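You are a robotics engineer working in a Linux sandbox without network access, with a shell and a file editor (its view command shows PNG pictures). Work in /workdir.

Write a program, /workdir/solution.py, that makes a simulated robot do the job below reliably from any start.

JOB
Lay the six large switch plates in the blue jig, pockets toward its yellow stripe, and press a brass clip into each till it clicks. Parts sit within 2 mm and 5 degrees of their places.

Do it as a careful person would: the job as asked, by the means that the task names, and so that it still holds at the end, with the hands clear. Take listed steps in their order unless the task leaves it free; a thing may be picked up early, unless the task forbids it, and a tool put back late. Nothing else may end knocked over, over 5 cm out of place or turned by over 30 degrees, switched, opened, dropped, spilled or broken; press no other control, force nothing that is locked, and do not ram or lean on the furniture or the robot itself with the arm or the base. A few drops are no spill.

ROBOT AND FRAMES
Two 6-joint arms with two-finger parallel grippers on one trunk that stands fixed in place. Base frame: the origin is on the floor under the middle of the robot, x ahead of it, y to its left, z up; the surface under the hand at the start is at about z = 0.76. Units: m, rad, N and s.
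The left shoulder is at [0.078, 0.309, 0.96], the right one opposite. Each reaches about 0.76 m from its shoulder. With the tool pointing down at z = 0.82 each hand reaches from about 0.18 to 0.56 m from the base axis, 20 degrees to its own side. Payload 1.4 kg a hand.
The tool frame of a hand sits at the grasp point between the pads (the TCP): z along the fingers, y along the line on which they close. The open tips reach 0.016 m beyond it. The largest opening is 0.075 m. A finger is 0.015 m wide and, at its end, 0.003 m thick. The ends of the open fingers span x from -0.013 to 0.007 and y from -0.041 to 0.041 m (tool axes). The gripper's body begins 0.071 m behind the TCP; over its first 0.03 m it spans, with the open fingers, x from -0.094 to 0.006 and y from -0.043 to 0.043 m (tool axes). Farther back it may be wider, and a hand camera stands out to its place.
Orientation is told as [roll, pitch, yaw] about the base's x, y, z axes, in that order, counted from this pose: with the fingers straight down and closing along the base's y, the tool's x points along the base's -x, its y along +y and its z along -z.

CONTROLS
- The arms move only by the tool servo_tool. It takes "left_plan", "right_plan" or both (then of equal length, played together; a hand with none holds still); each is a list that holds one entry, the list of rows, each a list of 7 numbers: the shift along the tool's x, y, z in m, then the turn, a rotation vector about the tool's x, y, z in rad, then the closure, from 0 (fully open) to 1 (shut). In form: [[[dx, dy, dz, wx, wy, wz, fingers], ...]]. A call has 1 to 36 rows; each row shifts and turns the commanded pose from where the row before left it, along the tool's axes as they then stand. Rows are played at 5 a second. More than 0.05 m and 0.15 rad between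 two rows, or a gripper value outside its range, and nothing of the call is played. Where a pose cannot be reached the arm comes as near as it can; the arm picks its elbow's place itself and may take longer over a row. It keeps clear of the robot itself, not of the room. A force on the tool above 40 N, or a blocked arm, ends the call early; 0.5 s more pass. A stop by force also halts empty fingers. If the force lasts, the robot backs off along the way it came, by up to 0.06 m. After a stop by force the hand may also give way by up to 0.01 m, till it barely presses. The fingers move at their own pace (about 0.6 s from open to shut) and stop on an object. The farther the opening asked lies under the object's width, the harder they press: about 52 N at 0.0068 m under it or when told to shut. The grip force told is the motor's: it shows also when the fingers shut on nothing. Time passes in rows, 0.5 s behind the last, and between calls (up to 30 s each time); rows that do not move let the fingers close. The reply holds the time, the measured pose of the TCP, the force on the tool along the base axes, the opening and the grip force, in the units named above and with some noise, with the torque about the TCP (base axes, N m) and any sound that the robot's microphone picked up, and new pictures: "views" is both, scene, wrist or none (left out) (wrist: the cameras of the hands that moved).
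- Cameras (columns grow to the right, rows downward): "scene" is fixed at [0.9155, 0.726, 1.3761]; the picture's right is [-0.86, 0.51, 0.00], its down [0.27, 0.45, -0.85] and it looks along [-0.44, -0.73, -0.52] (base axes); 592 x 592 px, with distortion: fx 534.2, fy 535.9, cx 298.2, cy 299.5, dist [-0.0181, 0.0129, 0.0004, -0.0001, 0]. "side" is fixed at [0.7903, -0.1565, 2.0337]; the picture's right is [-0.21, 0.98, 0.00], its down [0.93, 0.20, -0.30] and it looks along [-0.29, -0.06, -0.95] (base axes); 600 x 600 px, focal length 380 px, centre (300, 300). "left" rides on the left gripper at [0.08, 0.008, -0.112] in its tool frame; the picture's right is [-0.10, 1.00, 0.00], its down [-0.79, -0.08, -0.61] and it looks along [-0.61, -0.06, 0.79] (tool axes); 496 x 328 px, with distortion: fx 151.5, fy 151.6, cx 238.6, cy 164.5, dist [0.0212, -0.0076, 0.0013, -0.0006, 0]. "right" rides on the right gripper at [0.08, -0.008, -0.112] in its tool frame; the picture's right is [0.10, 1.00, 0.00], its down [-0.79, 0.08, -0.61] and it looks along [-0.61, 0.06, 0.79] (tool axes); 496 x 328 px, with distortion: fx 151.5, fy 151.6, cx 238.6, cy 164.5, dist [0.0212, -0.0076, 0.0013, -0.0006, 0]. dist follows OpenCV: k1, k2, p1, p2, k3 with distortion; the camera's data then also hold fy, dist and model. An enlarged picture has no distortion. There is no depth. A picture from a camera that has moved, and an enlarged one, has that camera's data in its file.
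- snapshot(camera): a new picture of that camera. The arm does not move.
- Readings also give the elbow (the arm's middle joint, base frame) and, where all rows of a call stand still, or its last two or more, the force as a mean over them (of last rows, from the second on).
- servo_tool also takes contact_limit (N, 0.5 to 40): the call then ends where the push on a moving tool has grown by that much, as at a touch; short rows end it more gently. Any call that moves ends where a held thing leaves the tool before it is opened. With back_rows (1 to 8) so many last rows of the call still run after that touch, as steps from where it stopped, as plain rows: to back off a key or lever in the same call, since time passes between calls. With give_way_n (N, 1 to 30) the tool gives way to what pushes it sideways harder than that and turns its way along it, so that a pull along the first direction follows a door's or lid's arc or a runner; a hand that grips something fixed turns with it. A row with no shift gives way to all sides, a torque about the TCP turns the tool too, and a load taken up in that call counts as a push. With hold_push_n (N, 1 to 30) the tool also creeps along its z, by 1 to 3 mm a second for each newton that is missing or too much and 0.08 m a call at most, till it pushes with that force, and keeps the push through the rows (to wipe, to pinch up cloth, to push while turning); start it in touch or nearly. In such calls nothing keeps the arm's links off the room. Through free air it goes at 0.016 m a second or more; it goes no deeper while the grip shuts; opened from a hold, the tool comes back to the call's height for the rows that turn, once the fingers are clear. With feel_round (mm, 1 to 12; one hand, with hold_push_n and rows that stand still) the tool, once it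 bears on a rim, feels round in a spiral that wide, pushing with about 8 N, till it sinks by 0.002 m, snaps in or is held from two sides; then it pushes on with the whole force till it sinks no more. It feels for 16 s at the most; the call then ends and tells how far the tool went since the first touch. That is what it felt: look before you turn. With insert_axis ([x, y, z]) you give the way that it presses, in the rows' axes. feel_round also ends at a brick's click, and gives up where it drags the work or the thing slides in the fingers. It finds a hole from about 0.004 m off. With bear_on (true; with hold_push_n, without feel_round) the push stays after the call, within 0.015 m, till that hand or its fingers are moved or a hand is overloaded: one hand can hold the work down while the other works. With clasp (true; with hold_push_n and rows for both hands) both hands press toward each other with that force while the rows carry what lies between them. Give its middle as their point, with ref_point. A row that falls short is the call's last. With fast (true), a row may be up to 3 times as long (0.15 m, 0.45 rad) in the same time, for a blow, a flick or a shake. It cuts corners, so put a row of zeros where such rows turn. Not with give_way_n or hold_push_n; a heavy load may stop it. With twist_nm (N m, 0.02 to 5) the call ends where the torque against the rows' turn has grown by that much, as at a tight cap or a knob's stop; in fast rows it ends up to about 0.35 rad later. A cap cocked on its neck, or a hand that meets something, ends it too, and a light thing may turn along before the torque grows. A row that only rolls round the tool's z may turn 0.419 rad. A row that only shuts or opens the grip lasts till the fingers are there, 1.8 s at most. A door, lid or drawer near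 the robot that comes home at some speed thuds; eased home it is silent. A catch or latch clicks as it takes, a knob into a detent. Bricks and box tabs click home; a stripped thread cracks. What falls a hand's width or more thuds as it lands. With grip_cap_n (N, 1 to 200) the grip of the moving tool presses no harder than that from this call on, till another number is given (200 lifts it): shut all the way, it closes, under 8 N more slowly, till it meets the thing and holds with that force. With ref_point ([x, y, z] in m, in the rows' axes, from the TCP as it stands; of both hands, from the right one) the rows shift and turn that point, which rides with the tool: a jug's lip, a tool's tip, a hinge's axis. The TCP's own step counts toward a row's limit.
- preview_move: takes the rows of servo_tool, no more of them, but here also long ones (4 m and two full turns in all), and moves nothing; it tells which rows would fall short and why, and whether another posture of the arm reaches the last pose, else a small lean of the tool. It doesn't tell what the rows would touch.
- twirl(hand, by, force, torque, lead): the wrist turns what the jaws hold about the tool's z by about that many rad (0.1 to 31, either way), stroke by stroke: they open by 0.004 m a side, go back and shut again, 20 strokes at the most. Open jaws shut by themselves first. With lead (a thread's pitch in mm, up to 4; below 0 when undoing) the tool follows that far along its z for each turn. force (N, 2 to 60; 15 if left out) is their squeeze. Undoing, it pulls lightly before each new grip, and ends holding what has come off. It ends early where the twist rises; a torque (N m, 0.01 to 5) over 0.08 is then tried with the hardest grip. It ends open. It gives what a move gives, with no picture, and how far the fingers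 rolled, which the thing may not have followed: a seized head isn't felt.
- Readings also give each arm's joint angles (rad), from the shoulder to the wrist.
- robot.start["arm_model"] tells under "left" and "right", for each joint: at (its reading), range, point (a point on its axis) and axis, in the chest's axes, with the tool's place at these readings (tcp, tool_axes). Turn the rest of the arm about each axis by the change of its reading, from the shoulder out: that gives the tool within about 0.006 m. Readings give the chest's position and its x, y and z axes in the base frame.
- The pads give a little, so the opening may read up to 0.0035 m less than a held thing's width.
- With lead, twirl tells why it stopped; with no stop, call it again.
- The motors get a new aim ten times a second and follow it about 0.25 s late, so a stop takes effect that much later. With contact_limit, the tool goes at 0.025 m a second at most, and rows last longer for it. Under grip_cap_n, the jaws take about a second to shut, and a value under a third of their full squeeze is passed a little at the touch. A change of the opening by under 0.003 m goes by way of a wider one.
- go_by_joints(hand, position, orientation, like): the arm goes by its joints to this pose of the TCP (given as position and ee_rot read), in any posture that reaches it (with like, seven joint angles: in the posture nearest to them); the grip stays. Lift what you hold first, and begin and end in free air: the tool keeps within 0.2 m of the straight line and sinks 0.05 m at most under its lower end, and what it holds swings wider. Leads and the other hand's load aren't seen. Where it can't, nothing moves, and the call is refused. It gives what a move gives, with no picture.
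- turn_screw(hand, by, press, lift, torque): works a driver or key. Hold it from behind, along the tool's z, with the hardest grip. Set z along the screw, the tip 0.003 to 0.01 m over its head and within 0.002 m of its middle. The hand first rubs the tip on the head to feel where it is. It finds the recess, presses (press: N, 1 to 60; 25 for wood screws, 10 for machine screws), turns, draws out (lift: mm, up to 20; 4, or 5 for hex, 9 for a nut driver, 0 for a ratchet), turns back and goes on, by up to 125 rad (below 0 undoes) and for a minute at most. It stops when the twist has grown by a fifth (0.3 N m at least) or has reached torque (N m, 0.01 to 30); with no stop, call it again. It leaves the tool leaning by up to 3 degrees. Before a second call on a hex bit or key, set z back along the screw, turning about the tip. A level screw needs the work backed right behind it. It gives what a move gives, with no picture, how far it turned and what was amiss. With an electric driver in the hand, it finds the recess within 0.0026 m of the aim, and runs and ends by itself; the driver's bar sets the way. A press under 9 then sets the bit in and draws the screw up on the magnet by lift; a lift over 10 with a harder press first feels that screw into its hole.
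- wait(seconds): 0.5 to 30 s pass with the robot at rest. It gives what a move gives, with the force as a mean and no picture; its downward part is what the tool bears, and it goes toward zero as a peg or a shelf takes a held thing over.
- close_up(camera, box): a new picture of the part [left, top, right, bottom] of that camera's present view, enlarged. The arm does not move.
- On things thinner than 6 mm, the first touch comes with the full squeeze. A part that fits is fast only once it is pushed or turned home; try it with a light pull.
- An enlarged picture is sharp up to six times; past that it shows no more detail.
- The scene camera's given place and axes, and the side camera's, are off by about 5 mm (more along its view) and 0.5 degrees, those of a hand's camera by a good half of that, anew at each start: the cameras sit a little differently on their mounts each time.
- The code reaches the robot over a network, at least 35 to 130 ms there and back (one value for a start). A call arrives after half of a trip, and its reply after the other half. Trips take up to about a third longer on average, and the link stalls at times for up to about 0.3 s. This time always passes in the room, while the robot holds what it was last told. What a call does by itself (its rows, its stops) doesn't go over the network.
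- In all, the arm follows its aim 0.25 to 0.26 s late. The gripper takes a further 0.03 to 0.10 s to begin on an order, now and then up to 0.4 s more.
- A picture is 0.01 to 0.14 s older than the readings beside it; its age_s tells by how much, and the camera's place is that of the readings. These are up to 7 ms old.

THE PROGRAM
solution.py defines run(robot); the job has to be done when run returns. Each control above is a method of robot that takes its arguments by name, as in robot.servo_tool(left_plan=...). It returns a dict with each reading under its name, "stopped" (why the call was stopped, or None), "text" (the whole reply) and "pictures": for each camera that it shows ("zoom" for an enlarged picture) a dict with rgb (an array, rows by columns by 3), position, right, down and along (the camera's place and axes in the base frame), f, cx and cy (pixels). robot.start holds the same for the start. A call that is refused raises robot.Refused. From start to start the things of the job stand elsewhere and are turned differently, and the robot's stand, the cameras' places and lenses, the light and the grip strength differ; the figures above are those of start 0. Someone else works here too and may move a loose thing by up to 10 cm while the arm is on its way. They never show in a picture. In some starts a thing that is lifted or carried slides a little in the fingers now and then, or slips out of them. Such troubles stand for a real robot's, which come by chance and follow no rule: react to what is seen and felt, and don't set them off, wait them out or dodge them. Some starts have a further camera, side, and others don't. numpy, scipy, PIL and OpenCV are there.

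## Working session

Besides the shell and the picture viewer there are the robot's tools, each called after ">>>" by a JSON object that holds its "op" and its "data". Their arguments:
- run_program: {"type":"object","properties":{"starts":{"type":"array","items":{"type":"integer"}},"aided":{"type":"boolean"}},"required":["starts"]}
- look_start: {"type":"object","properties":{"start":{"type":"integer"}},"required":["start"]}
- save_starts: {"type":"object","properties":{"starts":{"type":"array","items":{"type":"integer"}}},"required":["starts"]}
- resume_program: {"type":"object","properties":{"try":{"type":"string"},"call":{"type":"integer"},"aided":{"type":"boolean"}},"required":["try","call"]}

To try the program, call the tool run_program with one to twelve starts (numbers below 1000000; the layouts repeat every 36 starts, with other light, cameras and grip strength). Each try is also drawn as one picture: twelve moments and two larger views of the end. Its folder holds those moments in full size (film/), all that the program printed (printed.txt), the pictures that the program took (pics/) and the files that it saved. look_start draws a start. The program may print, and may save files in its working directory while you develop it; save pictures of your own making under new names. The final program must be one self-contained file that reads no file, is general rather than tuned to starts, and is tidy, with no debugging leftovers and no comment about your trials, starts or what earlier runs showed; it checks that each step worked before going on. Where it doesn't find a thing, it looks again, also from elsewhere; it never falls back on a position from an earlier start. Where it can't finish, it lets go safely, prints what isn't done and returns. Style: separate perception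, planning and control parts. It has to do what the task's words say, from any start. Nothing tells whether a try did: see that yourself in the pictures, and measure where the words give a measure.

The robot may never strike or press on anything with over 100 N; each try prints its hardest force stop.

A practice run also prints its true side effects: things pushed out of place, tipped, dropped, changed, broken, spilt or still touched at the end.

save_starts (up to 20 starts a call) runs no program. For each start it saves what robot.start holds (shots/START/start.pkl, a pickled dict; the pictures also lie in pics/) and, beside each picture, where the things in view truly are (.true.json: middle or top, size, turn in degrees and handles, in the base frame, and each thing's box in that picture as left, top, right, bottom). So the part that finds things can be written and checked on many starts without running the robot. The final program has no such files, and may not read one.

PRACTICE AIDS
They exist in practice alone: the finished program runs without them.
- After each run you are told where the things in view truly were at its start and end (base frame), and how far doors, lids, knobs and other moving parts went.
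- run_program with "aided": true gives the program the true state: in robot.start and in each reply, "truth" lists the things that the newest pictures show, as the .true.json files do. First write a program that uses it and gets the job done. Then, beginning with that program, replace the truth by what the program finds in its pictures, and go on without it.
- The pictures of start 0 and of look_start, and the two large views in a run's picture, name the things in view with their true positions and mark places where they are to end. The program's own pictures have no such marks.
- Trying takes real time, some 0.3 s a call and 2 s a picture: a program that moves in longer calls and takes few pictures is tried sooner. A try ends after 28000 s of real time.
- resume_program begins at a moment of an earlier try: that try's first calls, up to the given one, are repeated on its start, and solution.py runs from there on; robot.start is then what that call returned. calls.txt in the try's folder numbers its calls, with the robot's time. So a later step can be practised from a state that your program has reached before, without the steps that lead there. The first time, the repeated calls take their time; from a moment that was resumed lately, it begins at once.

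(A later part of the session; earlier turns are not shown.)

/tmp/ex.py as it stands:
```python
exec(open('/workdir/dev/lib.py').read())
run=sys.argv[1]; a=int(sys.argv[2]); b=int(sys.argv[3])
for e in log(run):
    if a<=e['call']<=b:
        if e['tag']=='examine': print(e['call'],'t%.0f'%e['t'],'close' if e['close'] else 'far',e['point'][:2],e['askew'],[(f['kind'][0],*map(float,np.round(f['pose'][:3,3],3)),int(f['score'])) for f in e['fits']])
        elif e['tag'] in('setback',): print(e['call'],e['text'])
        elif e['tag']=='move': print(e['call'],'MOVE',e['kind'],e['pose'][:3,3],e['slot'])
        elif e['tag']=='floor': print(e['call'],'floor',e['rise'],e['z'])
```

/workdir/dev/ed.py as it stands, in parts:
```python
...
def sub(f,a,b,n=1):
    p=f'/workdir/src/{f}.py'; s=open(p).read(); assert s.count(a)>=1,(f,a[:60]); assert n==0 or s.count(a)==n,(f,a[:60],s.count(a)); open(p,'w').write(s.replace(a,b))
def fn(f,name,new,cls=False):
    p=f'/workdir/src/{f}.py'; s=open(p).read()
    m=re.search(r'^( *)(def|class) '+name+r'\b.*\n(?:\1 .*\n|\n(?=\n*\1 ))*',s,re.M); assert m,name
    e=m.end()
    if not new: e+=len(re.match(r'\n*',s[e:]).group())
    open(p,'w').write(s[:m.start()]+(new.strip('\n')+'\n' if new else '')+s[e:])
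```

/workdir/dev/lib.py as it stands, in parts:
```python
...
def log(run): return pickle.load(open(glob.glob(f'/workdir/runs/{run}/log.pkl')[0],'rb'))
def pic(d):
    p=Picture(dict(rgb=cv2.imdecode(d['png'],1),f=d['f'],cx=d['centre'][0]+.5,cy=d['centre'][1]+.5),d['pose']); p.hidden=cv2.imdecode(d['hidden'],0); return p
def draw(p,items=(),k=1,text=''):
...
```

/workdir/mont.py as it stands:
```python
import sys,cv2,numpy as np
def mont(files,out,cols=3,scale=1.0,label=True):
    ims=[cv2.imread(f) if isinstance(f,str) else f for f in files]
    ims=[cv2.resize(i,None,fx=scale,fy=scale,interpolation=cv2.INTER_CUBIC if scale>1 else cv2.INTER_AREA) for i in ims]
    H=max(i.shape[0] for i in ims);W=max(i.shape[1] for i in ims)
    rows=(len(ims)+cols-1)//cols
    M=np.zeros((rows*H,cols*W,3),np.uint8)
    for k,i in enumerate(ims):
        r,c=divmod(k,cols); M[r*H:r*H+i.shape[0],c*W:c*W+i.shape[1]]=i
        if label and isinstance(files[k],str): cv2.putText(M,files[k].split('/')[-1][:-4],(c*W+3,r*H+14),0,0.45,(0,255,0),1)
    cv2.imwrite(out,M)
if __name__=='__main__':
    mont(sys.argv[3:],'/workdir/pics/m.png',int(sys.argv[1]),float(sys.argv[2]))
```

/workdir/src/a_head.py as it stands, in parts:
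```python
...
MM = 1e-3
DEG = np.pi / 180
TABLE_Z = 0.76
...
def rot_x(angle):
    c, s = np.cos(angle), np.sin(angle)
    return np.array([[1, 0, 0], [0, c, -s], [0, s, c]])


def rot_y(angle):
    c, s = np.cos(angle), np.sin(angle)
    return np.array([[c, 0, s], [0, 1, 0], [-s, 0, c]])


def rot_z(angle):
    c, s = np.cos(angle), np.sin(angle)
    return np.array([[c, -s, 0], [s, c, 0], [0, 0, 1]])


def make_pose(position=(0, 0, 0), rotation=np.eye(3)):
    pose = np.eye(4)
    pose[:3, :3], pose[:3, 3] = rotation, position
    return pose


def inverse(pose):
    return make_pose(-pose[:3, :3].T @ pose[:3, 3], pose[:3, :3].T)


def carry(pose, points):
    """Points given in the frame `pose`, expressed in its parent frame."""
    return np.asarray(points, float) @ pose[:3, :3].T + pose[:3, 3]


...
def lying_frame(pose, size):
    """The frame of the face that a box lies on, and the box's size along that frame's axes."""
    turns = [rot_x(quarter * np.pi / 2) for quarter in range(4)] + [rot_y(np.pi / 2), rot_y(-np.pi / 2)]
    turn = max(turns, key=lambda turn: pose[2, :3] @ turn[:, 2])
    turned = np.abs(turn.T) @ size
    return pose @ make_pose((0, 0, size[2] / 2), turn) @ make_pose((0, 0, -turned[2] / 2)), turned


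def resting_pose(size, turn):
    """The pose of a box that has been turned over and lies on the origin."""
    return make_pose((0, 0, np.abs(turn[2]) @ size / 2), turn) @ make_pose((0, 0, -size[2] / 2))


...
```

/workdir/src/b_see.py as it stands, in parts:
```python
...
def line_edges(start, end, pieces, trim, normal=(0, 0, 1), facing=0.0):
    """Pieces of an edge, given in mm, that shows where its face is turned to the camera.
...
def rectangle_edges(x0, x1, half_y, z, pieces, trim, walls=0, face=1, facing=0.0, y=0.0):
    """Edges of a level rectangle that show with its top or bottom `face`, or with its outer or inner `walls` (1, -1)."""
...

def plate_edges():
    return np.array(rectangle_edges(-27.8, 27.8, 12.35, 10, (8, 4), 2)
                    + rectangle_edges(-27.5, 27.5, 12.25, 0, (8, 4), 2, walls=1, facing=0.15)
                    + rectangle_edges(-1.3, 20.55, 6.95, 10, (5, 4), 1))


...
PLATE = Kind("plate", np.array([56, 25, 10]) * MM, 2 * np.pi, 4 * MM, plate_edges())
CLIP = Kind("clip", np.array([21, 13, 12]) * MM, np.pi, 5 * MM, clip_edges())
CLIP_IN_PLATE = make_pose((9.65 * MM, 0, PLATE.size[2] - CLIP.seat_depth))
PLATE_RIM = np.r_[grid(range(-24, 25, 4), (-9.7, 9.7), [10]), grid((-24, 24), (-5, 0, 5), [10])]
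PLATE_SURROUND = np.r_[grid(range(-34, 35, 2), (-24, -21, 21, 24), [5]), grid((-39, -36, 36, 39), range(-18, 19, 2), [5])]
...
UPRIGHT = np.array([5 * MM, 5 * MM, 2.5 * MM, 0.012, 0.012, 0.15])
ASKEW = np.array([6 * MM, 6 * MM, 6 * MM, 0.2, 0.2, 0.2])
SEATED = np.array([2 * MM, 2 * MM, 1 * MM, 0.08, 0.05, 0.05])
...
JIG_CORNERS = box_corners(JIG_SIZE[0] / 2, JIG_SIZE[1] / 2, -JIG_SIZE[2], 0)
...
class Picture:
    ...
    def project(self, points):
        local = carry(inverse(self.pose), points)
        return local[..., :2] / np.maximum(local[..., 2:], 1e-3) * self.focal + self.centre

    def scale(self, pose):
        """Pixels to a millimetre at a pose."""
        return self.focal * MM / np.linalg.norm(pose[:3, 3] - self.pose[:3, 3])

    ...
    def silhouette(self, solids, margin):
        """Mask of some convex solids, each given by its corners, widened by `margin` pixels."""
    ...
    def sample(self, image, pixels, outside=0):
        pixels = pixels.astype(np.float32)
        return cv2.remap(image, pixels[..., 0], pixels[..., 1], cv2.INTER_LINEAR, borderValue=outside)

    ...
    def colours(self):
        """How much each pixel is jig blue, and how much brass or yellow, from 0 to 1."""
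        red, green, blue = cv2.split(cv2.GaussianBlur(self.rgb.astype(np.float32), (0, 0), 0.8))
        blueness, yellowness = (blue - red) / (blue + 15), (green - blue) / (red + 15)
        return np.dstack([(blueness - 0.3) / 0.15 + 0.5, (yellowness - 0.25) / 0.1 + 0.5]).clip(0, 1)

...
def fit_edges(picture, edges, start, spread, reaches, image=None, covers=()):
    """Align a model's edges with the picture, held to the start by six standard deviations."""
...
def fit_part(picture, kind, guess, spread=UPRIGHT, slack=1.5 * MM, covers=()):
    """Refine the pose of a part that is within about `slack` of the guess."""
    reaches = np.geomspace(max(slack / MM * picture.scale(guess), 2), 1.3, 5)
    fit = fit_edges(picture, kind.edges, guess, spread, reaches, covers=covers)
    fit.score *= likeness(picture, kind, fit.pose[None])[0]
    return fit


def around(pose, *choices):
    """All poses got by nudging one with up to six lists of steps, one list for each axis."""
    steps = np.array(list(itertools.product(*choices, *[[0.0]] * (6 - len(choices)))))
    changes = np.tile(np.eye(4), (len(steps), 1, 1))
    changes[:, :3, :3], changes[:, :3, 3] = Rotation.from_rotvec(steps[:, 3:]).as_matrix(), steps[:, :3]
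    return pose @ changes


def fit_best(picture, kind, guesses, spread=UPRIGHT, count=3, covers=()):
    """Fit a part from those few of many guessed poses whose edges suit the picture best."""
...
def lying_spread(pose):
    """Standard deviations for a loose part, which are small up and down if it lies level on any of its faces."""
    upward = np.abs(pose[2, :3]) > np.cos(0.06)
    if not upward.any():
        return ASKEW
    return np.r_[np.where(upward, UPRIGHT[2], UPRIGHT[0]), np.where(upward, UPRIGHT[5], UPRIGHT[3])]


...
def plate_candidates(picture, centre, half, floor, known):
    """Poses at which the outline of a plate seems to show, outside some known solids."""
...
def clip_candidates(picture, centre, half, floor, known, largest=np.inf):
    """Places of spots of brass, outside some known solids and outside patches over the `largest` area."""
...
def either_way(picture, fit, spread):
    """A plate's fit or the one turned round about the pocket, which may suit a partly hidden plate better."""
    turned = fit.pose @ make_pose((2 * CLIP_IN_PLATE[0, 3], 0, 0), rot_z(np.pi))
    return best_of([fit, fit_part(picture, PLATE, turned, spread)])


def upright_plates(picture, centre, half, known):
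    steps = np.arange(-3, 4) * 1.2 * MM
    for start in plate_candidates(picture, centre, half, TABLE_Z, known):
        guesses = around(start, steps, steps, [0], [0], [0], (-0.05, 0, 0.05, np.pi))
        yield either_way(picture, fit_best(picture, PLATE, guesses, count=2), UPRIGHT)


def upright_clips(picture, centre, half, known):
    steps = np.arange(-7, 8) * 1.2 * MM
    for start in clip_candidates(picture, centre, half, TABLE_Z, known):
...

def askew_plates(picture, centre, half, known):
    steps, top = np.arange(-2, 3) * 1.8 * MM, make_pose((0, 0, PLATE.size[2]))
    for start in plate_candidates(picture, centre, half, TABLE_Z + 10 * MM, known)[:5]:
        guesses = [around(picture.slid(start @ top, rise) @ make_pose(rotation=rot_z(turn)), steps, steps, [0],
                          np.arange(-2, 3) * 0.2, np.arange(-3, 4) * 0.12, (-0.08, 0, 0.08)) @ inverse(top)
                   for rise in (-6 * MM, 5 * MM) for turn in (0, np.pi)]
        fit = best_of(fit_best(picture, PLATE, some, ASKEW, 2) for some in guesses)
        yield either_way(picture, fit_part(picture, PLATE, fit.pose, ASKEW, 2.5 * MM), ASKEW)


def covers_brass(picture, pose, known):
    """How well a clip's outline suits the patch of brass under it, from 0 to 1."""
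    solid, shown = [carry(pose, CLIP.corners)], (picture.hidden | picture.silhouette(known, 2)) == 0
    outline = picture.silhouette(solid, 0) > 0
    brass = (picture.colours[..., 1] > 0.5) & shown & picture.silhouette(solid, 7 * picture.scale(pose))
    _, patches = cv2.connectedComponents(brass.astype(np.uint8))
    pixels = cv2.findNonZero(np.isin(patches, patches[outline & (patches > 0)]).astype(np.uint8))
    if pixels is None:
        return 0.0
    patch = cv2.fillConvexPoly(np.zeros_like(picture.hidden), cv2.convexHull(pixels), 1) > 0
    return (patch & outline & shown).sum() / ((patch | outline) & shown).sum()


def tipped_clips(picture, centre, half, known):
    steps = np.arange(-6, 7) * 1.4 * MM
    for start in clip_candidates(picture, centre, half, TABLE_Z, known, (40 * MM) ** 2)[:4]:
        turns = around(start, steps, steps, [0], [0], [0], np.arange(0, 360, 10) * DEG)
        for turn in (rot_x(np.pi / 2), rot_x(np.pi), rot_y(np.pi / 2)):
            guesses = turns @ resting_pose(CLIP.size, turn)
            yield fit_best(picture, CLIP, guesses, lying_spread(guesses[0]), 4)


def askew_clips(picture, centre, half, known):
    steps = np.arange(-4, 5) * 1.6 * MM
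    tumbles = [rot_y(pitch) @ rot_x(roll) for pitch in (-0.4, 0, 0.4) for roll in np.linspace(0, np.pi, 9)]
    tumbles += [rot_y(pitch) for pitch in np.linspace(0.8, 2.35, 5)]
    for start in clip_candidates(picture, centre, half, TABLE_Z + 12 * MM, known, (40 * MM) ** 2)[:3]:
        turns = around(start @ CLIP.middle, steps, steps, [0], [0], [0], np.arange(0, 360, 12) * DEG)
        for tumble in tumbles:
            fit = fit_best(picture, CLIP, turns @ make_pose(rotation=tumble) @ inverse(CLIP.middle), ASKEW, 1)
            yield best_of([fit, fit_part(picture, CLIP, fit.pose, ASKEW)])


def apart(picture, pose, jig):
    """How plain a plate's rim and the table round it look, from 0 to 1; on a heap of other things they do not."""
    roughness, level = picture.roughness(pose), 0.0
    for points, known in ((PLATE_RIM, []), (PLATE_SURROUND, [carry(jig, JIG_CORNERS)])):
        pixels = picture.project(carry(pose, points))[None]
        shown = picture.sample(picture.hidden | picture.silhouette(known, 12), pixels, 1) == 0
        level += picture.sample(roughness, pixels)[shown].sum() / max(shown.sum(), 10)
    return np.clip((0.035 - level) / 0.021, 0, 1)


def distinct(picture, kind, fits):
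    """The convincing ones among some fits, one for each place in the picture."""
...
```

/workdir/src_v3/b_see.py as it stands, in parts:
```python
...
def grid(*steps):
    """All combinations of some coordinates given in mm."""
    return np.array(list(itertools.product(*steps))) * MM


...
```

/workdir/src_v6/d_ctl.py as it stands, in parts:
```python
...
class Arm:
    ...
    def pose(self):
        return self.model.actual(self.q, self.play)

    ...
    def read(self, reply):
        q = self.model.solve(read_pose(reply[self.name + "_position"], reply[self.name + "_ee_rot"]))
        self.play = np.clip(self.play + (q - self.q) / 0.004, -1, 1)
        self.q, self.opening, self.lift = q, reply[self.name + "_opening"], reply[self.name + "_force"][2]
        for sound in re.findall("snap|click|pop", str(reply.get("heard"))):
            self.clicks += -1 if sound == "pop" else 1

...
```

View /workdir/pics/m.png

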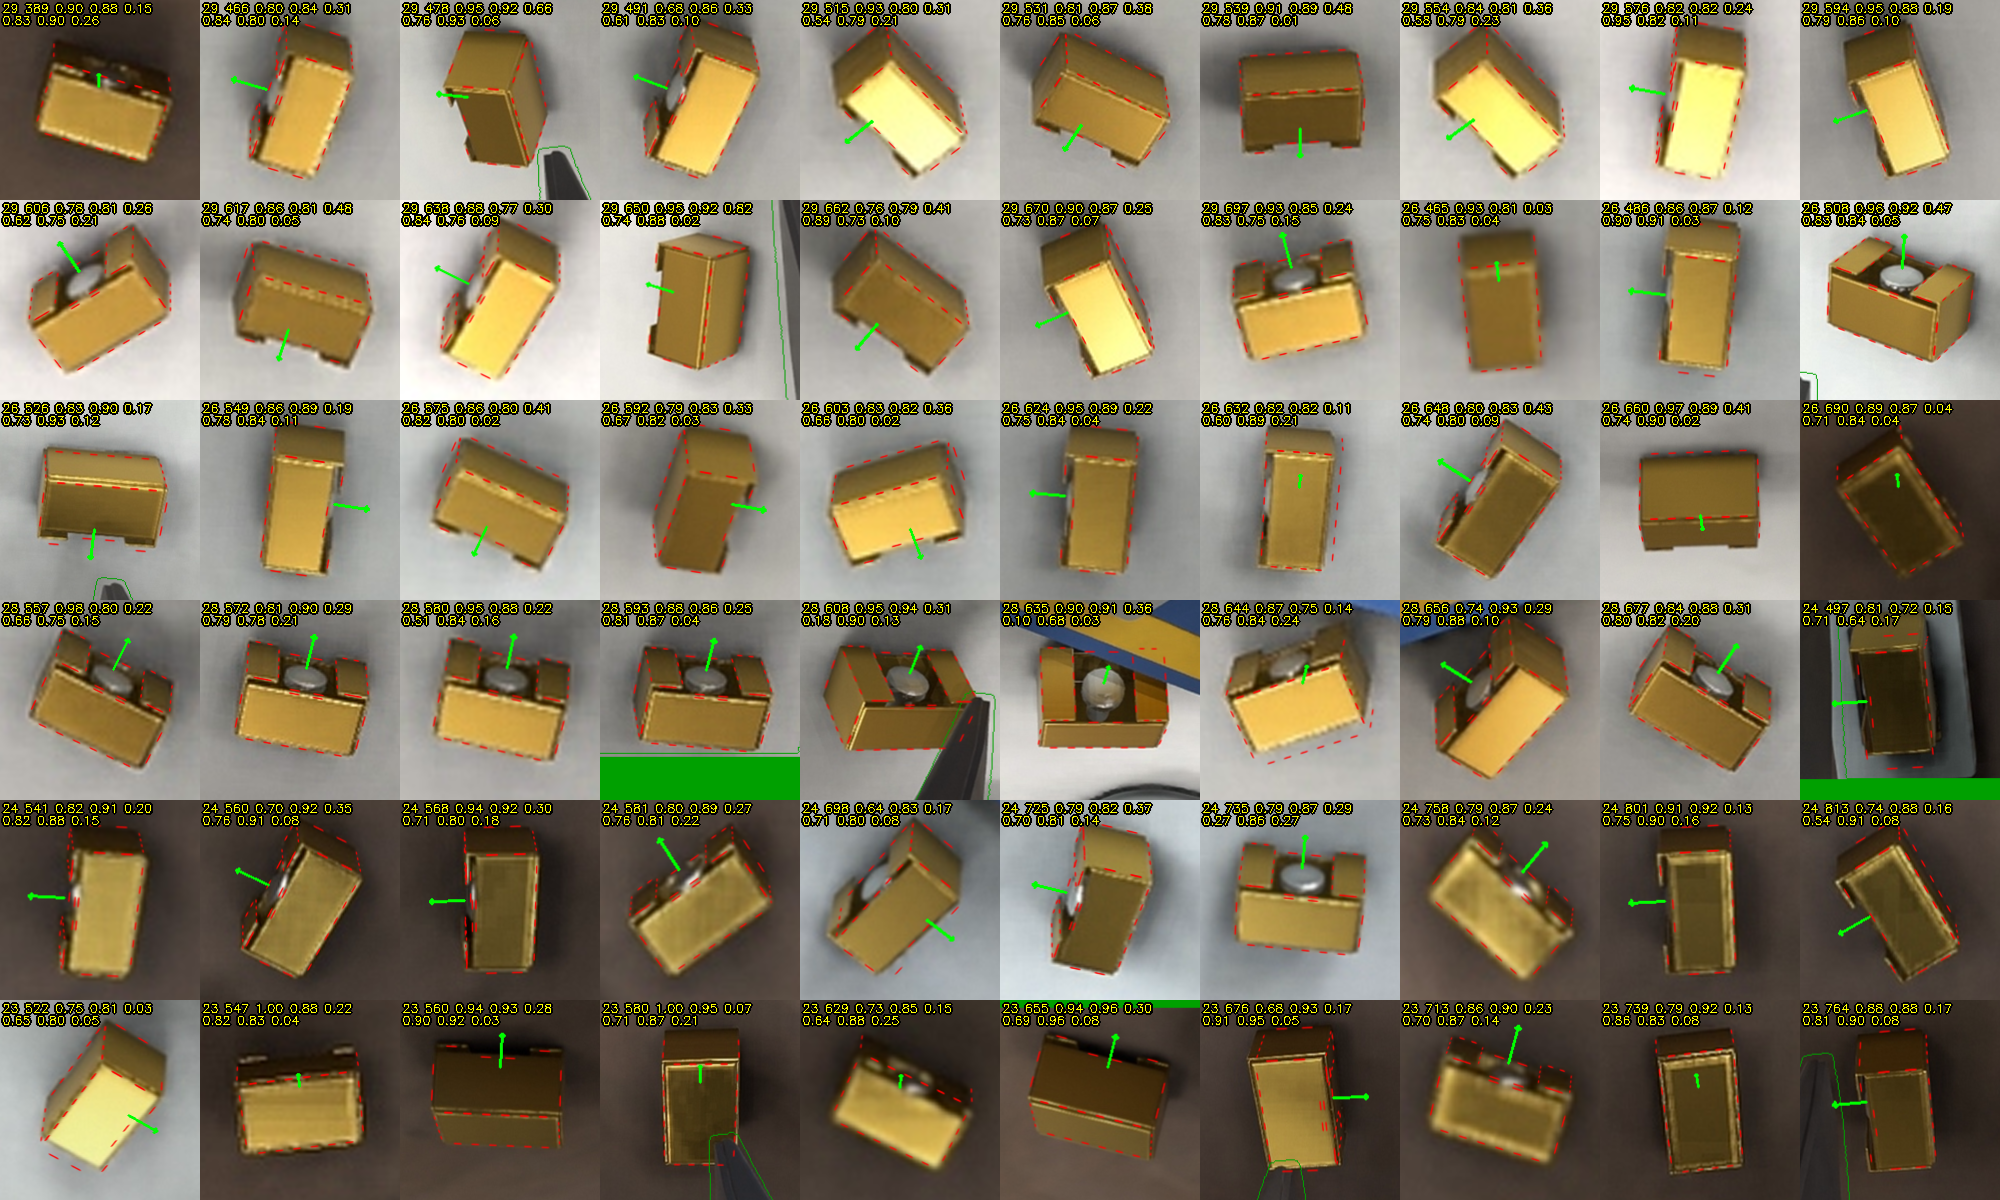

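```bash
cd /workdir; cat > /tmp/t5.py <<'E'
exec(open('/workdir/dev/lib.py').read())
import multiprocessing as mp
cv2.setNumThreads(1)
POCKET=np.array(rectangle_edges(-1.3, 20.55, 6.95, 10, (5, 4), 1))
def one(run):
    R=[]
    for e in log(run):
        if e['tag']=='examine':
            F=[f for f in e['fits'] if f['kind']=='plate' and not f['score']]
            if not F: continue
            p=pic(e['picture'])
            for f in F:
                g=fit_part(p,PLATE,f['pose']); R.append((fit_edges(p,POCKET,g.pose,SEATED/10,(1.5,)).score,g.score,run,e['call'],e['close']))
    return R
with mp.Pool(2) as P: R=sum(P.map(one,sys.argv[1:]),[])
R.sort(); print(len(R),np.percentile([r[0] for r in R],[1,5,50]))
for r in R[:25]: print('%.2f %.2f'%r[:2],*r[2:])
E
python3 /tmp/t5.py $(ls runs | grep -E "^02[01]_"); python3 /tmp/ex.py 021_start20 0 900 | grep -n "plate\|'p'" | cut -c1-150 | sed -n 30,75p
```

```text
442 [0.578 0.889 1.   ]
0.05 0.66 021_start20 362 False
0.09 0.68 021_start20 394 False
0.14 0.69 021_start20 400 False
0.39 0.68 020_start12 96 False
0.56 0.68 020_start21 343 True
0.61 0.76 020_start6 511 False
0.61 0.86 021_start31 725 False
0.67 0.87 020_start15 555 False
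0.72 0.61 021_start24 302 True
0.72 0.84 020_start15 179 True
0.73 0.87 020_start6 513 True
0.73 0.72 020_start12 255 True
0.77 0.80 021_start31 727 True
0.77 0.89 020_start15 557 True
0.78 0.63 020_start12 308 True
0.78 0.67 020_start12 306 True
0.78 0.69 020_start12 257 True
0.78 0.72 020_start12 316 True
0.78 0.74 020_start12 255 True
0.83 0.78 020_start12 310 True
0.83 0.89 020_start15 132 True
0.84 0.69 020_start12 308 True
0.89 0.65 021_start28 211 False
0.89 0.82 021_start24 372 False
0.94 0.68 021_start27 193 False
60:237 t638 far [0.309 0.283] plate [('c', 0.314, 0.28, 0.761, 0)]
61:239 t645 far [0.265 0.157] plate []
62:241 t658 far [0.365 0.109] plate [('c', 0.469, 0.206, 0.76, 0)]
63:243 t672 far [0.416 0.25 ] plate [('c', 0.468, 0.206, 0.76, 0), ('c', 0.448, 0.285, 0.76, 0)]
64:245 t685 far [0.406 0.399] plate [('c', 0.447, 0.286, 0.761, 0), ('c', 0.509, 0.324, 0.76, 0)]
65:247 t697 far [0.336 0.508] plate []
66:249 t704 far [0.43  0.508] plate []
67:251 t708 far [0.507 0.445] plate []
68:253 t717 far [0.53  0.284] plate [('c', 0.508, 0.324, 0.76, 0)]
69:255 t728 far [0.496 0.124] plate [('c', 0.594, 0.111, 0.76, 0), ('c', 0.468, 0.207, 0.759, 0), ('c', 0.441, 0.095, 0.76, 0)]
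70:257 t740 far [0.627 0.137] plate [('c', 0.592, 0.113, 0.758, 0)]
71:259 t752 far [0.65 0.3 ] plate []
72:261 t762 far [0.627 0.463] plate []
73:263 t772 far [0.56  0.508] plate []
74:266 t784 far [ 0.185 -0.517] plate []
75:268 t794 far [ 0.281 -0.417] plate []
76:270 t797 far [ 0.309 -0.283] plate []
77:272 t808 far [ 0.265 -0.157] plate []
78:274 t818 far [ 0.365 -0.109] plate []
79:276 t827 far [ 0.416 -0.25 ] plate []
80:278 t836 far [ 0.406 -0.399] plate []
81:280 t844 far [ 0.336 -0.531] plate []
82:282 t854 far [ 0.43  -0.589] plate []
83:284 t862 far [ 0.507 -0.445] plate [('p', 0.553, -0.447, 0.76, 0)]
84:286 t871 far [ 0.53  -0.284] plate []
85:288 t880 far [ 0.496 -0.124] plate []
86:290 t889 far [ 0.627 -0.137] plate []
87:292 t897 far [ 0.65 -0.3 ] plate []
88:294 t906 far [ 0.627 -0.463] plate [('p', 0.594, -0.521, 0.759, 0)]
89:296 t914 far [ 0.56  -0.612] plate [('p', 0.591, -0.522, 0.76, 0)]
90:298 t924 close [ 0.553 -0.447] None [('p', 0.554, -0.445, 0.758, 0)]
91:298 MOVE plate [ 0.554 -0.445  0.758] 4
94:315 t973 far [0.399 0.01 ] plate [('p', 0.401, 0.004, 0.775, 1), ('c', 0.443, 0.094, 0.76, 0)]
95:318 t996 far [ 0.421 -0.055] plate [('p', 0.401, 0.002, 0.775, 1), ('p', 0.395, -0.143, 0.774, 1), ('c', 0.442, 0.092, 0.76, 0)]
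96:321 t1023 close [0.401 0.002] plate [('p', 0.401, 0.003, 0.773, 1)]
97:321 MOVE plate [0.401 0.003 0.773] None
98:336 t1062 far [0.291 0.022] plate [('p', 0.296, 0.009, 0.763, 0)]
99:339 t1084 close [ 0.395 -0.143] plate []
100:341 t1091 close [ 0.395 -0.143] plate []
101:343 t1099 far [ 0.395 -0.143] plate []
102:343 a plate is no longer where it was
103:345 t1108 far [ 0.395 -0.143] plate [('p', 0.394, -0.146, 0.777, 1)]
104:347 t1119 close [ 0.394 -0.146] plate [('p', 0.397, -0.145, 0.774, 1)]
105:347 MOVE plate [ 0.397 -0.145  0.774] None
106:362 t1152 far [ 0.287 -0.145] plate [('p', 0.296, -0.134, 0.763, 0)]
107:365 t1173 close [0.296 0.009] None [('p', 0.296, 0.009, 0.762, 0)]
```

```bash
cd /workdir; cat > /tmp/t6.py <<'E'
exec(open('/workdir/dev/lib.py').read())
K={'plate':PLATE,'clip':CLIP}; ims=[]
for run,calls in (('020_start12',(96,255)),('020_start21',(343,)),('021_start20',(318,339,347,362,394,400)),('021_start28',(211,)),('021_start24',(302,)),('020_start6',(511,))):
    for e in log(run):
        if e['tag']=='examine' and e['call'] in calls: ims.append(draw(pic(e['picture']),[(K[f['kind']].edges,f['pose']) for f in e['fits']],1,f"{run} {e['call']}"))
mont(ims,'pics/m.png',4,1)
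E
python3 /tmp/t6.py
```

```text
(no output)
```

View /workdir/pics/m.png

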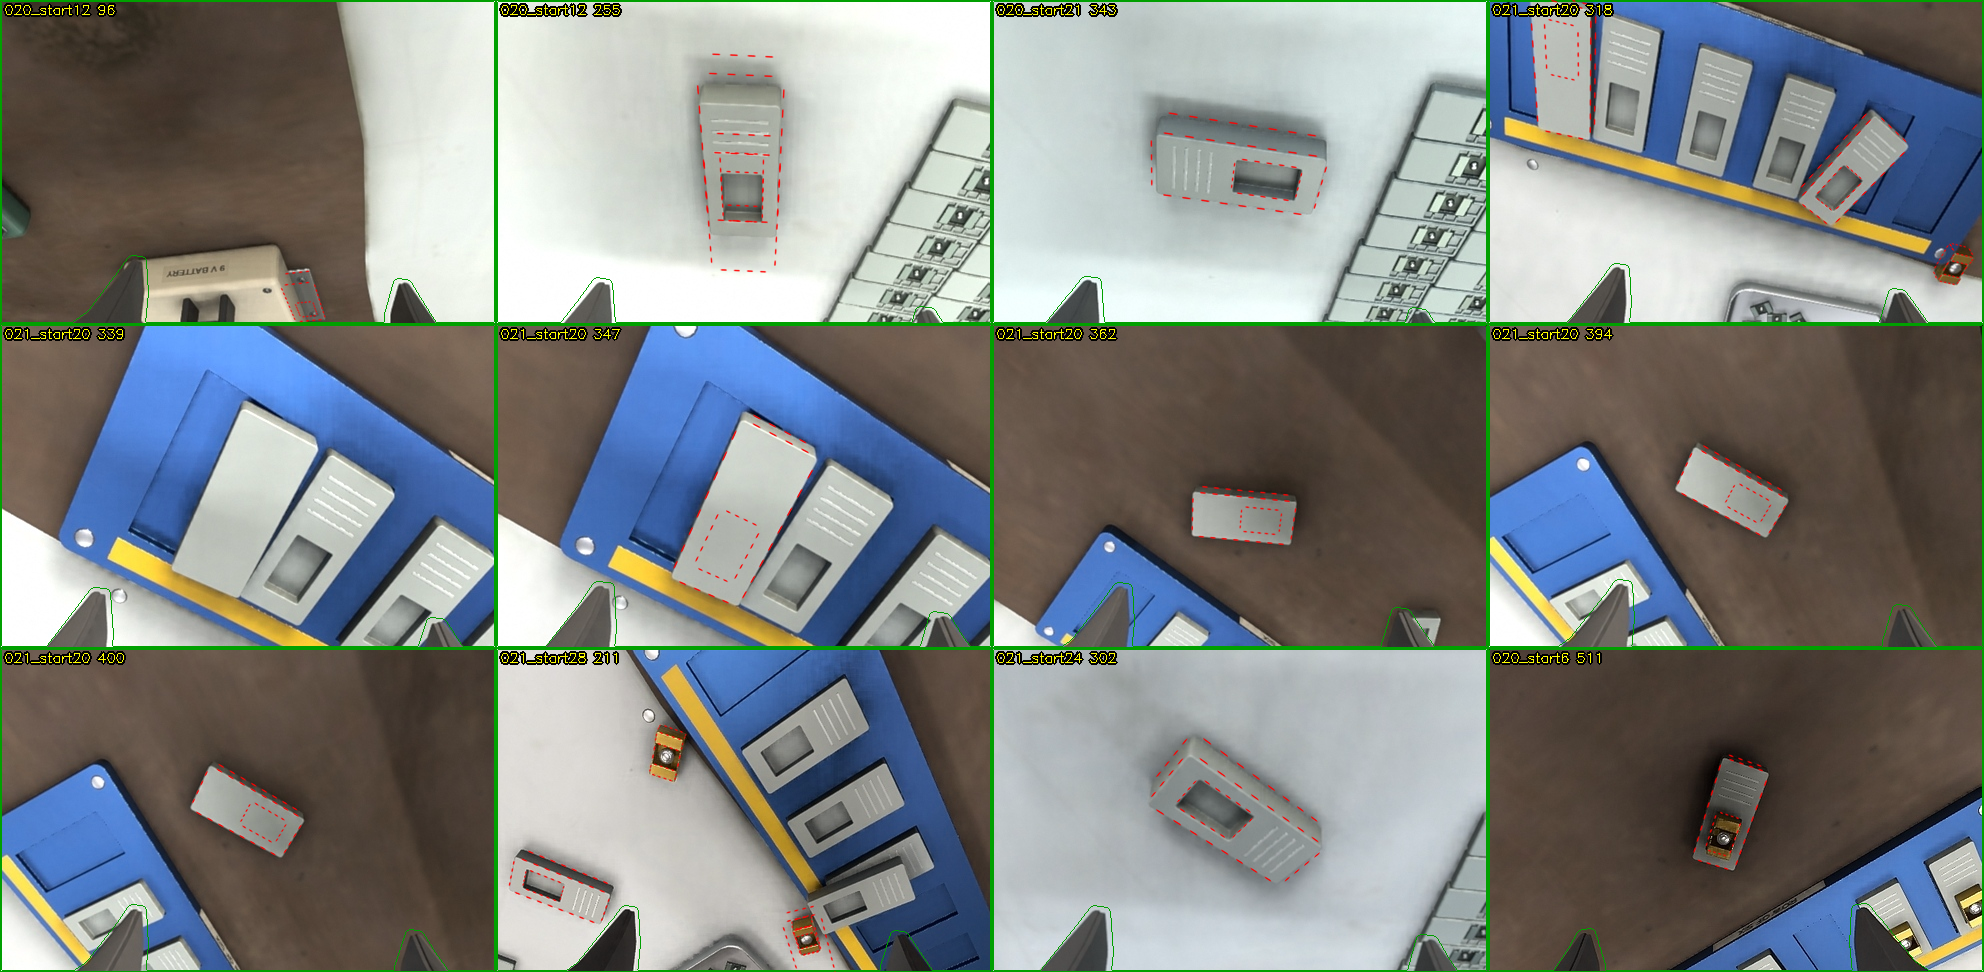

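```bash
cd /workdir; cat > /tmp/e2.py <<'E'
exec(open('/workdir/dev/ed.py').read())
fn('b_see','plate_edges','''
POCKET_EDGES = rectangle_edges(-1.3, 20.55, 6.95, 10, (5, 4), 1)


def plate_edges():
    edges = rectangle_edges(-27.8, 27.8, 12.35, 10, (8, 4), 2) + POCKET_EDGES
    edges += rectangle_edges(-27.8, 27.8, 12.35, 10, (8, 4), 2, walls=1, facing=0.8)
    edges += rectangle_edges(-27.5, 27.5, 12.25, 0, (8, 4), 2, walls=1, facing=0.15)
    edges += rectangle_edges(-27.5, 27.5, 12.25, 0, (8, 4), 2, face=-1, facing=0.1)
    for sx, sy in itertools.product((-1, 1), repeat=2):
        edges += line_edges((sx * 27.8, sy * 12.35, 0), (sx * 27.8, sy * 12.35, 10), 2, 1.5, (0, sy, 0), 0.8)
    return np.array(edges)
''')
sub('b_see','''PLATE_RIM = np.r_[''','''PLATE_RIM = np.r_[''')
fn('b_see','covers_brass','')
fn('b_see','tipped_clips','')
fn('b_see','askew_clips','''
def askew_clips(picture, centre, half, known):
    steps = np.arange(-4, 5) * 1.6 * MM
    tumbles = [rot_y(pitch) @ rot_x(roll) for pitch in (-0.4, 0, 0.4) for roll in np.linspace(0, np.pi, 9)]
    tumbles += [rot_y(pitch) for pitch in np.linspace(0.8, 2.35, 5)]
    for start in clip_candidates(picture, centre, half, TABLE_Z + 12 * MM, known)[:3]:
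        turns = around(start @ CLIP.middle, steps, steps, [0], [0], [0], np.arange(0, 360, 12) * DEG)
        fits = [fit_best(picture, CLIP, turns @ make_pose(rotation=tumble) @ inverse(CLIP.middle), ASKEW, 1)
                for tumble in tumbles]
        yield from likeliest(picture, CLIP, [fit_part(picture, CLIP, fit.pose, ASKEW) for fit in fits] + fits, known)
''')
sub('b_see','''def upright_plates(picture''','''def top_mark(picture, kind, pose):
    """How clearly the mark of a part's top shows, from 0 to 1: a plate's pocket, or the notch between a clip's lips."""
    if kind is PLATE:
        return fit_edges(picture, np.array(POCKET_EDGES), pose, SEATED / 10, (1.5,)).score
    side, contrasts = np.sign(carry(inverse(pose), picture.pose[:3, 3])[1]), []
    for y, z in ((6.4, 11), (6.4, 11.5), (5, 11.5)):
        line = grid((-8.5, -7.5, -6.5, -3.5, -2, 0, 2, 3.5, 6.5, 7.5, 8.5), [side * y], [z])
        left, notch, right = np.split(picture.sample(picture.soft, picture.project(carry(pose, line))[None])[0], (3, 8))
        contrasts.append(min(np.linalg.norm(notch - lip.mean(0), axis=1).mean() for lip in (left, right)))
    return min(max(contrasts) / 0.2, 1)


def covers_brass(picture, pose, known):
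    """How well a clip's outline suits the patch of brass under it, from 0 to 1."""
    solid, shown = [carry(pose, CLIP.corners)], (picture.hidden | picture.silhouette(known, 2)) == 0
    outline = picture.silhouette(solid, 0) > 0
    _, patches = cv2.connectedComponents(picture.silhouette(solid, 7 * picture.scale(pose))
                                         * (shown & (picture.colours[..., 1] > 0.5)))
    pixels = cv2.findNonZero(np.isin(patches, patches[outline & (patches > 0)]).astype(np.uint8))
    if pixels is None:
        return 0.0
    patch = cv2.fillConvexPoly(np.zeros_like(picture.hidden), cv2.convexHull(pixels), 1) > 0
    return (patch & outline & shown).sum() / ((patch | outline) & shown).sum()


def likeliest(picture, kind, fits, known):
    """Of some fits to one part that differ in where its top is, the best one in a list, or an empty list."""
    suits = [covers_brass(picture, fit.pose, known) if kind is CLIP else 1.0 for fit in fits]
    merits = [fit.score * suit * (1 + top_mark(picture, kind, fit.pose)) for fit, suit in zip(fits, suits)]
    best = np.argmax(merits)
    return [fits[best]] * int(suits[best] > 0.7)


def upright_plates(picture''')
fn('b_see','upright_plates','''
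def upright_plates(picture, centre, half, known):
    steps = np.arange(-3, 4) * 1.2 * MM
    for start in plate_candidates(picture, centre, half, TABLE_Z, known):
        guesses = around(start, steps, steps, [0], [0], [0], (-0.05, 0, 0.05, np.pi))
        fit = either_way(picture, fit_best(picture, PLATE, guesses, count=2), UPRIGHT)
        if top_mark(picture, PLATE, fit.pose) > 0.45:
            yield fit
''')
sub('b_see','''def askew_plates(picture''','''def fit_tipped(picture, kind, places, turns, known):
    """Fit a part that lies at one of some places on the table after one of some turns; gives a list of at most one fit."""
    poses = [resting_pose(kind.size, turn) for turn in turns]
    return likeliest(picture, kind, [fit_best(picture, kind, places @ pose, lying_spread(pose), 4) for pose in poses], known)


def tipped_plates(picture, centre, half, known):
    turns = [rot_z(yaw) @ rot_x(roll) for yaw in (0, np.pi) for roll in (np.pi / 2, -np.pi / 2)] + [rot_x(np.pi)]
    for start in plate_candidates(picture, centre, half, TABLE_Z, known)[:4]:
        places = around(start, np.arange(-7, 8) * 1.5 * MM, np.arange(-15, 16) * 1.3 * MM, [0], [0], [0], (-0.06, 0, 0.06))
        yield from fit_tipped(picture, PLATE, places, turns, known)


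def tipped_clips(picture, centre, half, known):
    steps = np.arange(-6, 7) * 1.2 * MM
    turns = [rot_x(np.pi / 2), rot_x(-np.pi / 2), rot_x(np.pi), rot_y(np.pi / 2), rot_z(np.pi) @ rot_y(np.pi / 2)]
    for start in clip_candidates(picture, centre, half, TABLE_Z, known)[:4]:
        places = around(start, steps, steps, [0], [0], [0], np.arange(0, 180, 7.5) * DEG)
        yield from fit_tipped(picture, CLIP, places, turns, known)


def askew_plates(picture''')
fn('b_see','apart','''
def apart(picture, pose, jig):
    """How plain a plate's rim and the table round it look, from 0 to 1; on a heap of other things they do not."""
    foot, size = lying_frame(pose, PLATE.size)
    roughness, level = picture.roughness(pose), 0.0
    for points, known in ((PLATE_RIM, []), (PLATE_SURROUND, [carry(jig, JIG_CORNERS)])):
        pixels = picture.project(carry(foot, points * size / PLATE.size))[None]
        shown = picture.sample(picture.hidden | picture.silhouette(known, 12), pixels, 1) == 0
        level += picture.sample(roughness, pixels)[shown].sum() / max(shown.sum(), 10)
    return np.clip((0.035 - level) / 0.021, 0, 1)
''')
E
python3 /tmp/e2.py; grep -n "largest" src/b_see.py; python3 dev/trace.py 020_start6 470 520 | cut -c1-200; python3 dev/trace.py 020_start15 520 556 | cut -c1-200
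```

```text
516:def clip_candidates(picture, centre, half, floor, known, largest=np.inf):
517:    """Places of spots of brass, outside some known solids and outside patches over the `largest` area."""
521:    brass[(patches > 0) & (stats[patches, cv2.CC_STAT_AREA] * overhead.cell ** 2 > largest)] = 0
CHK0 insp0.88[0.2 -0.0 -0.4][39 -11 -6] ol0.8/6 insp0.80[0.1 -0.2 -0.2][18 -16 -20] CHK1 insp0.92[0.2 0.8 0.1][23 -26 -8] ol0.8/6 insp0.74[-0.1 1.2 -0.0][40 -15 4] CHK2 insp0.75[0.7 0.5 -0.1][82 -5 4]
496 t1227 plate l q0 t0 a16 g8.0 [0.393 0.020 0.768]>[0.29 0.00] hov 0.82[-3.1 -2.0 1.0] a grip[0.4 -0.1 3.1] o-1.1 
513 t1270 plate l q0 t0 a0 g8.0 [0.282 0.014 0.762]>3 hov 0.91[-0.4 -0.2 0.2] a fl-1.8 a 
CHK1 insp0.72[1.0 0.4 -0.7][34 -7 -4] ol0.2/6 insp0.72[0.7 0.6 -0.2][52 -12 -2] CHK2 insp0.97[0.5 -0.4 -0.6][-59 8 -4] ol0.6/6 insp0.74[0.0 -0.3 -0.3][-59 -2 1] CHK3 insp0.90[0.6 -0.6 -0.6][-52 -8 2] 
538 t1272 plate l q2 t0 a16 g2.5 [0.455 0.115 0.767]>[0.35 0.10] hov 0.71[5.7 0.9 -0.3] a a a grip[0.5 -0.5 -1.3] o-0.8 
```

```bash
cd /workdir; python3 dev/trace.py 020_start6 420 496 | cut -c1-900; cat runs/020_start6/printed.txt | head; echo; python3 dev/trace.py 020_start15 470 538 | cut -c1-900;  cat runs/020_start15/printed.txt | head
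```

```text
p10:3N <421 heard: snap> p16:6Nclick CHK0 insp0.82[0.0 -0.8 0.7][16 2 -4] ol0.4/8 insp0.52[-0.3 -0.1 -0.1][27 10 -20] 
430 t1014 clip l q2 t21 a0 g8.0 [0.613 0.278 0.757]>1 hov 0.97[-1.1 -0.4 -1.2] a fl-0.2 a grip[0.8 0.4 -0.8] o-1.1 h1.00 j0.86[-0.3 0.2 -1.8] a a h0.83 IN[-1.1 -1.0 -0.2] <445 heard: snap> p10:4Nclick <448 stopped in row 5 (left hand): the held thing left the tool; the commanded pose is now the measured one> 
  448 SETBACK the left arm stopped: stopped in row 5 (left hand): the held thing left the tool; the commanded pose is now the measured one CHK0 insp0.88[0.4 0.0 -0.4][42 -16 -8] ol0.8/6 insp0.78[0.1 -0.1 -0.2][21 -16 -20] CHK1 insp0.89[0.1 0.7 0.2][21 -20 -7] ol0.9/6 CHK2 insp0.78[0.6 -0.5 0.1][15 -1 -0] ol0.4/6 insp0.71[0.5 0.2 -0.1][58 -3 8] 
  466 SETBACK a clip is no longer where it was CHK0 insp0.88[0.2 -0.0 -0.4][39 -11 -6] ol0.8/6 insp0.80[0.1 -0.2 -0.2][18 -16 -20] CHK1 insp0.92[0.2 0.8 0.1][23 -26 -8] ol0.8/6 insp0.74[-0.1 1.2 -0.0][40 -15 4] CHK2 insp0.75[0.7 0.5 -0.1][82 -5 4] ol0.4/6 insp0.76[0.6 0.3 -0.1][63 -5 10] CHK2 insp0.93[0.2 -0.6 0.5][8 -10 0] ol0.7/8 CHK3 insp0.69[0.5 -0.8 -0.6][-72 -36 7] ol0.5/6 insp0.76[-0.2 -0.8 -0.2][-71 -25 -1] CHK3 insp1.00[0.4 0.4 0.2][-0 -52 -5] ol0.5/8 CHK3 insp0.89[-0.4 -0.5 0.2][-84 -13 2] ol0.6/7 CHK4 insp0.86[0.4 -1.0 -0.7][-45 -30 4] ol0.6/6 insp0.84[-0.3 -1.2 -0.1][-59 -18 -11] CHK5 insp0.86[0.4 -0.3 -0.7][-59 -21 6] ol0.9/6 insp0.82[-0.3 -0.0 -0.1][-38 -16 6] 
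496 t1227 plate l q0 t0 a16 g8.0 [0.393 0.020 0.768]>[0.29 0.00] 
Setback: the plate is not under the hand.
Setback: a plate is no longer where it was.
Setback: the left arm stopped: stopped in row 5 (left hand): the held thing left the tool; the commanded pose is now the measured one.
Setback: a clip is no longer where it was.
The plate of slot 4 is not in its seat.
All six plates are in the jig with their clips clicked in.
t 1352 calls 549 cpu 236


474 t1128 clip l q2 t30 a0 g8.0 [0.564 0.041 0.759]>[0.36 0.07] hov 1.00[-0.6 -0.7 -0.7] a fl-1.7 a grip[-0.5 1.5 1.0] o-1.2 
493 t1168 clip l q2 t3 a0 g8.0 [0.354 0.072 0.760]>3 hov 0.92[-0.3 -0.0 0.3] a fl-0.4 a grip[-1.1 0.3 0.7] o-0.9 h0.88 a a h0.42 IN[-0.5 -0.5 0.1] p10:2N p16:3N <510 heard: snap> p22:5Nclick CHK3 insp0.82[-0.5 0.0 0.2][-10 -5 -2] ol1.0/7 insp0.81[-0.3 -0.3 0.0][-25 -16 -3] CHK0 insp0.97[0.7 0.2 -0.2][55 10 0] ol0.3/6 insp0.76[0.6 0.0 0.0][21 -15 6] CHK1 insp0.72[1.0 0.4 -0.7][34 -7 -4] ol0.2/6 insp0.72[0.7 0.6 -0.2][52 -12 -2] CHK2 insp0.97[0.5 -0.4 -0.6][-59 8 -4] ol0.6/6 insp0.74[0.0 -0.3 -0.3][-59 -2 1] CHK3 insp0.90[0.6 -0.6 -0.6][-52 -8 2] ol0.7/6 insp0.82[-0.2 -0.3 -0.0][-37 -22 9] CHK4 insp0.85[0.8 -0.0 0.4][-24 -44 10] ol0.7/6 insp0.78[-0.3 -0.1 -0.0][-15 -23 5] CHK4 insp1.00[0.6 0.1 0.4][7 -57 -3] ol0.2/8 CHK4 insp0.82[-0.4 -0.8 0.1][-73 -36 10] ol0.5/7 CHK5 insp0.81[0.8 0.0 0.2][-32 -25 5] ol0.8/6 insp0.80[-0.2 0.2 0.1][3 -20 9] 
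538 t1272 plate l q2 t0 a16 g2.5 [0.455 0.115 0.767]>[0.35 0.10] 
Setback: the plate is not under the hand.
Setback: a plate is no longer where it was.
The plate of slot 5 is not in its seat.
All six plates are in the jig with their clips clicked in.
t 1418 calls 597 cpu 182
```

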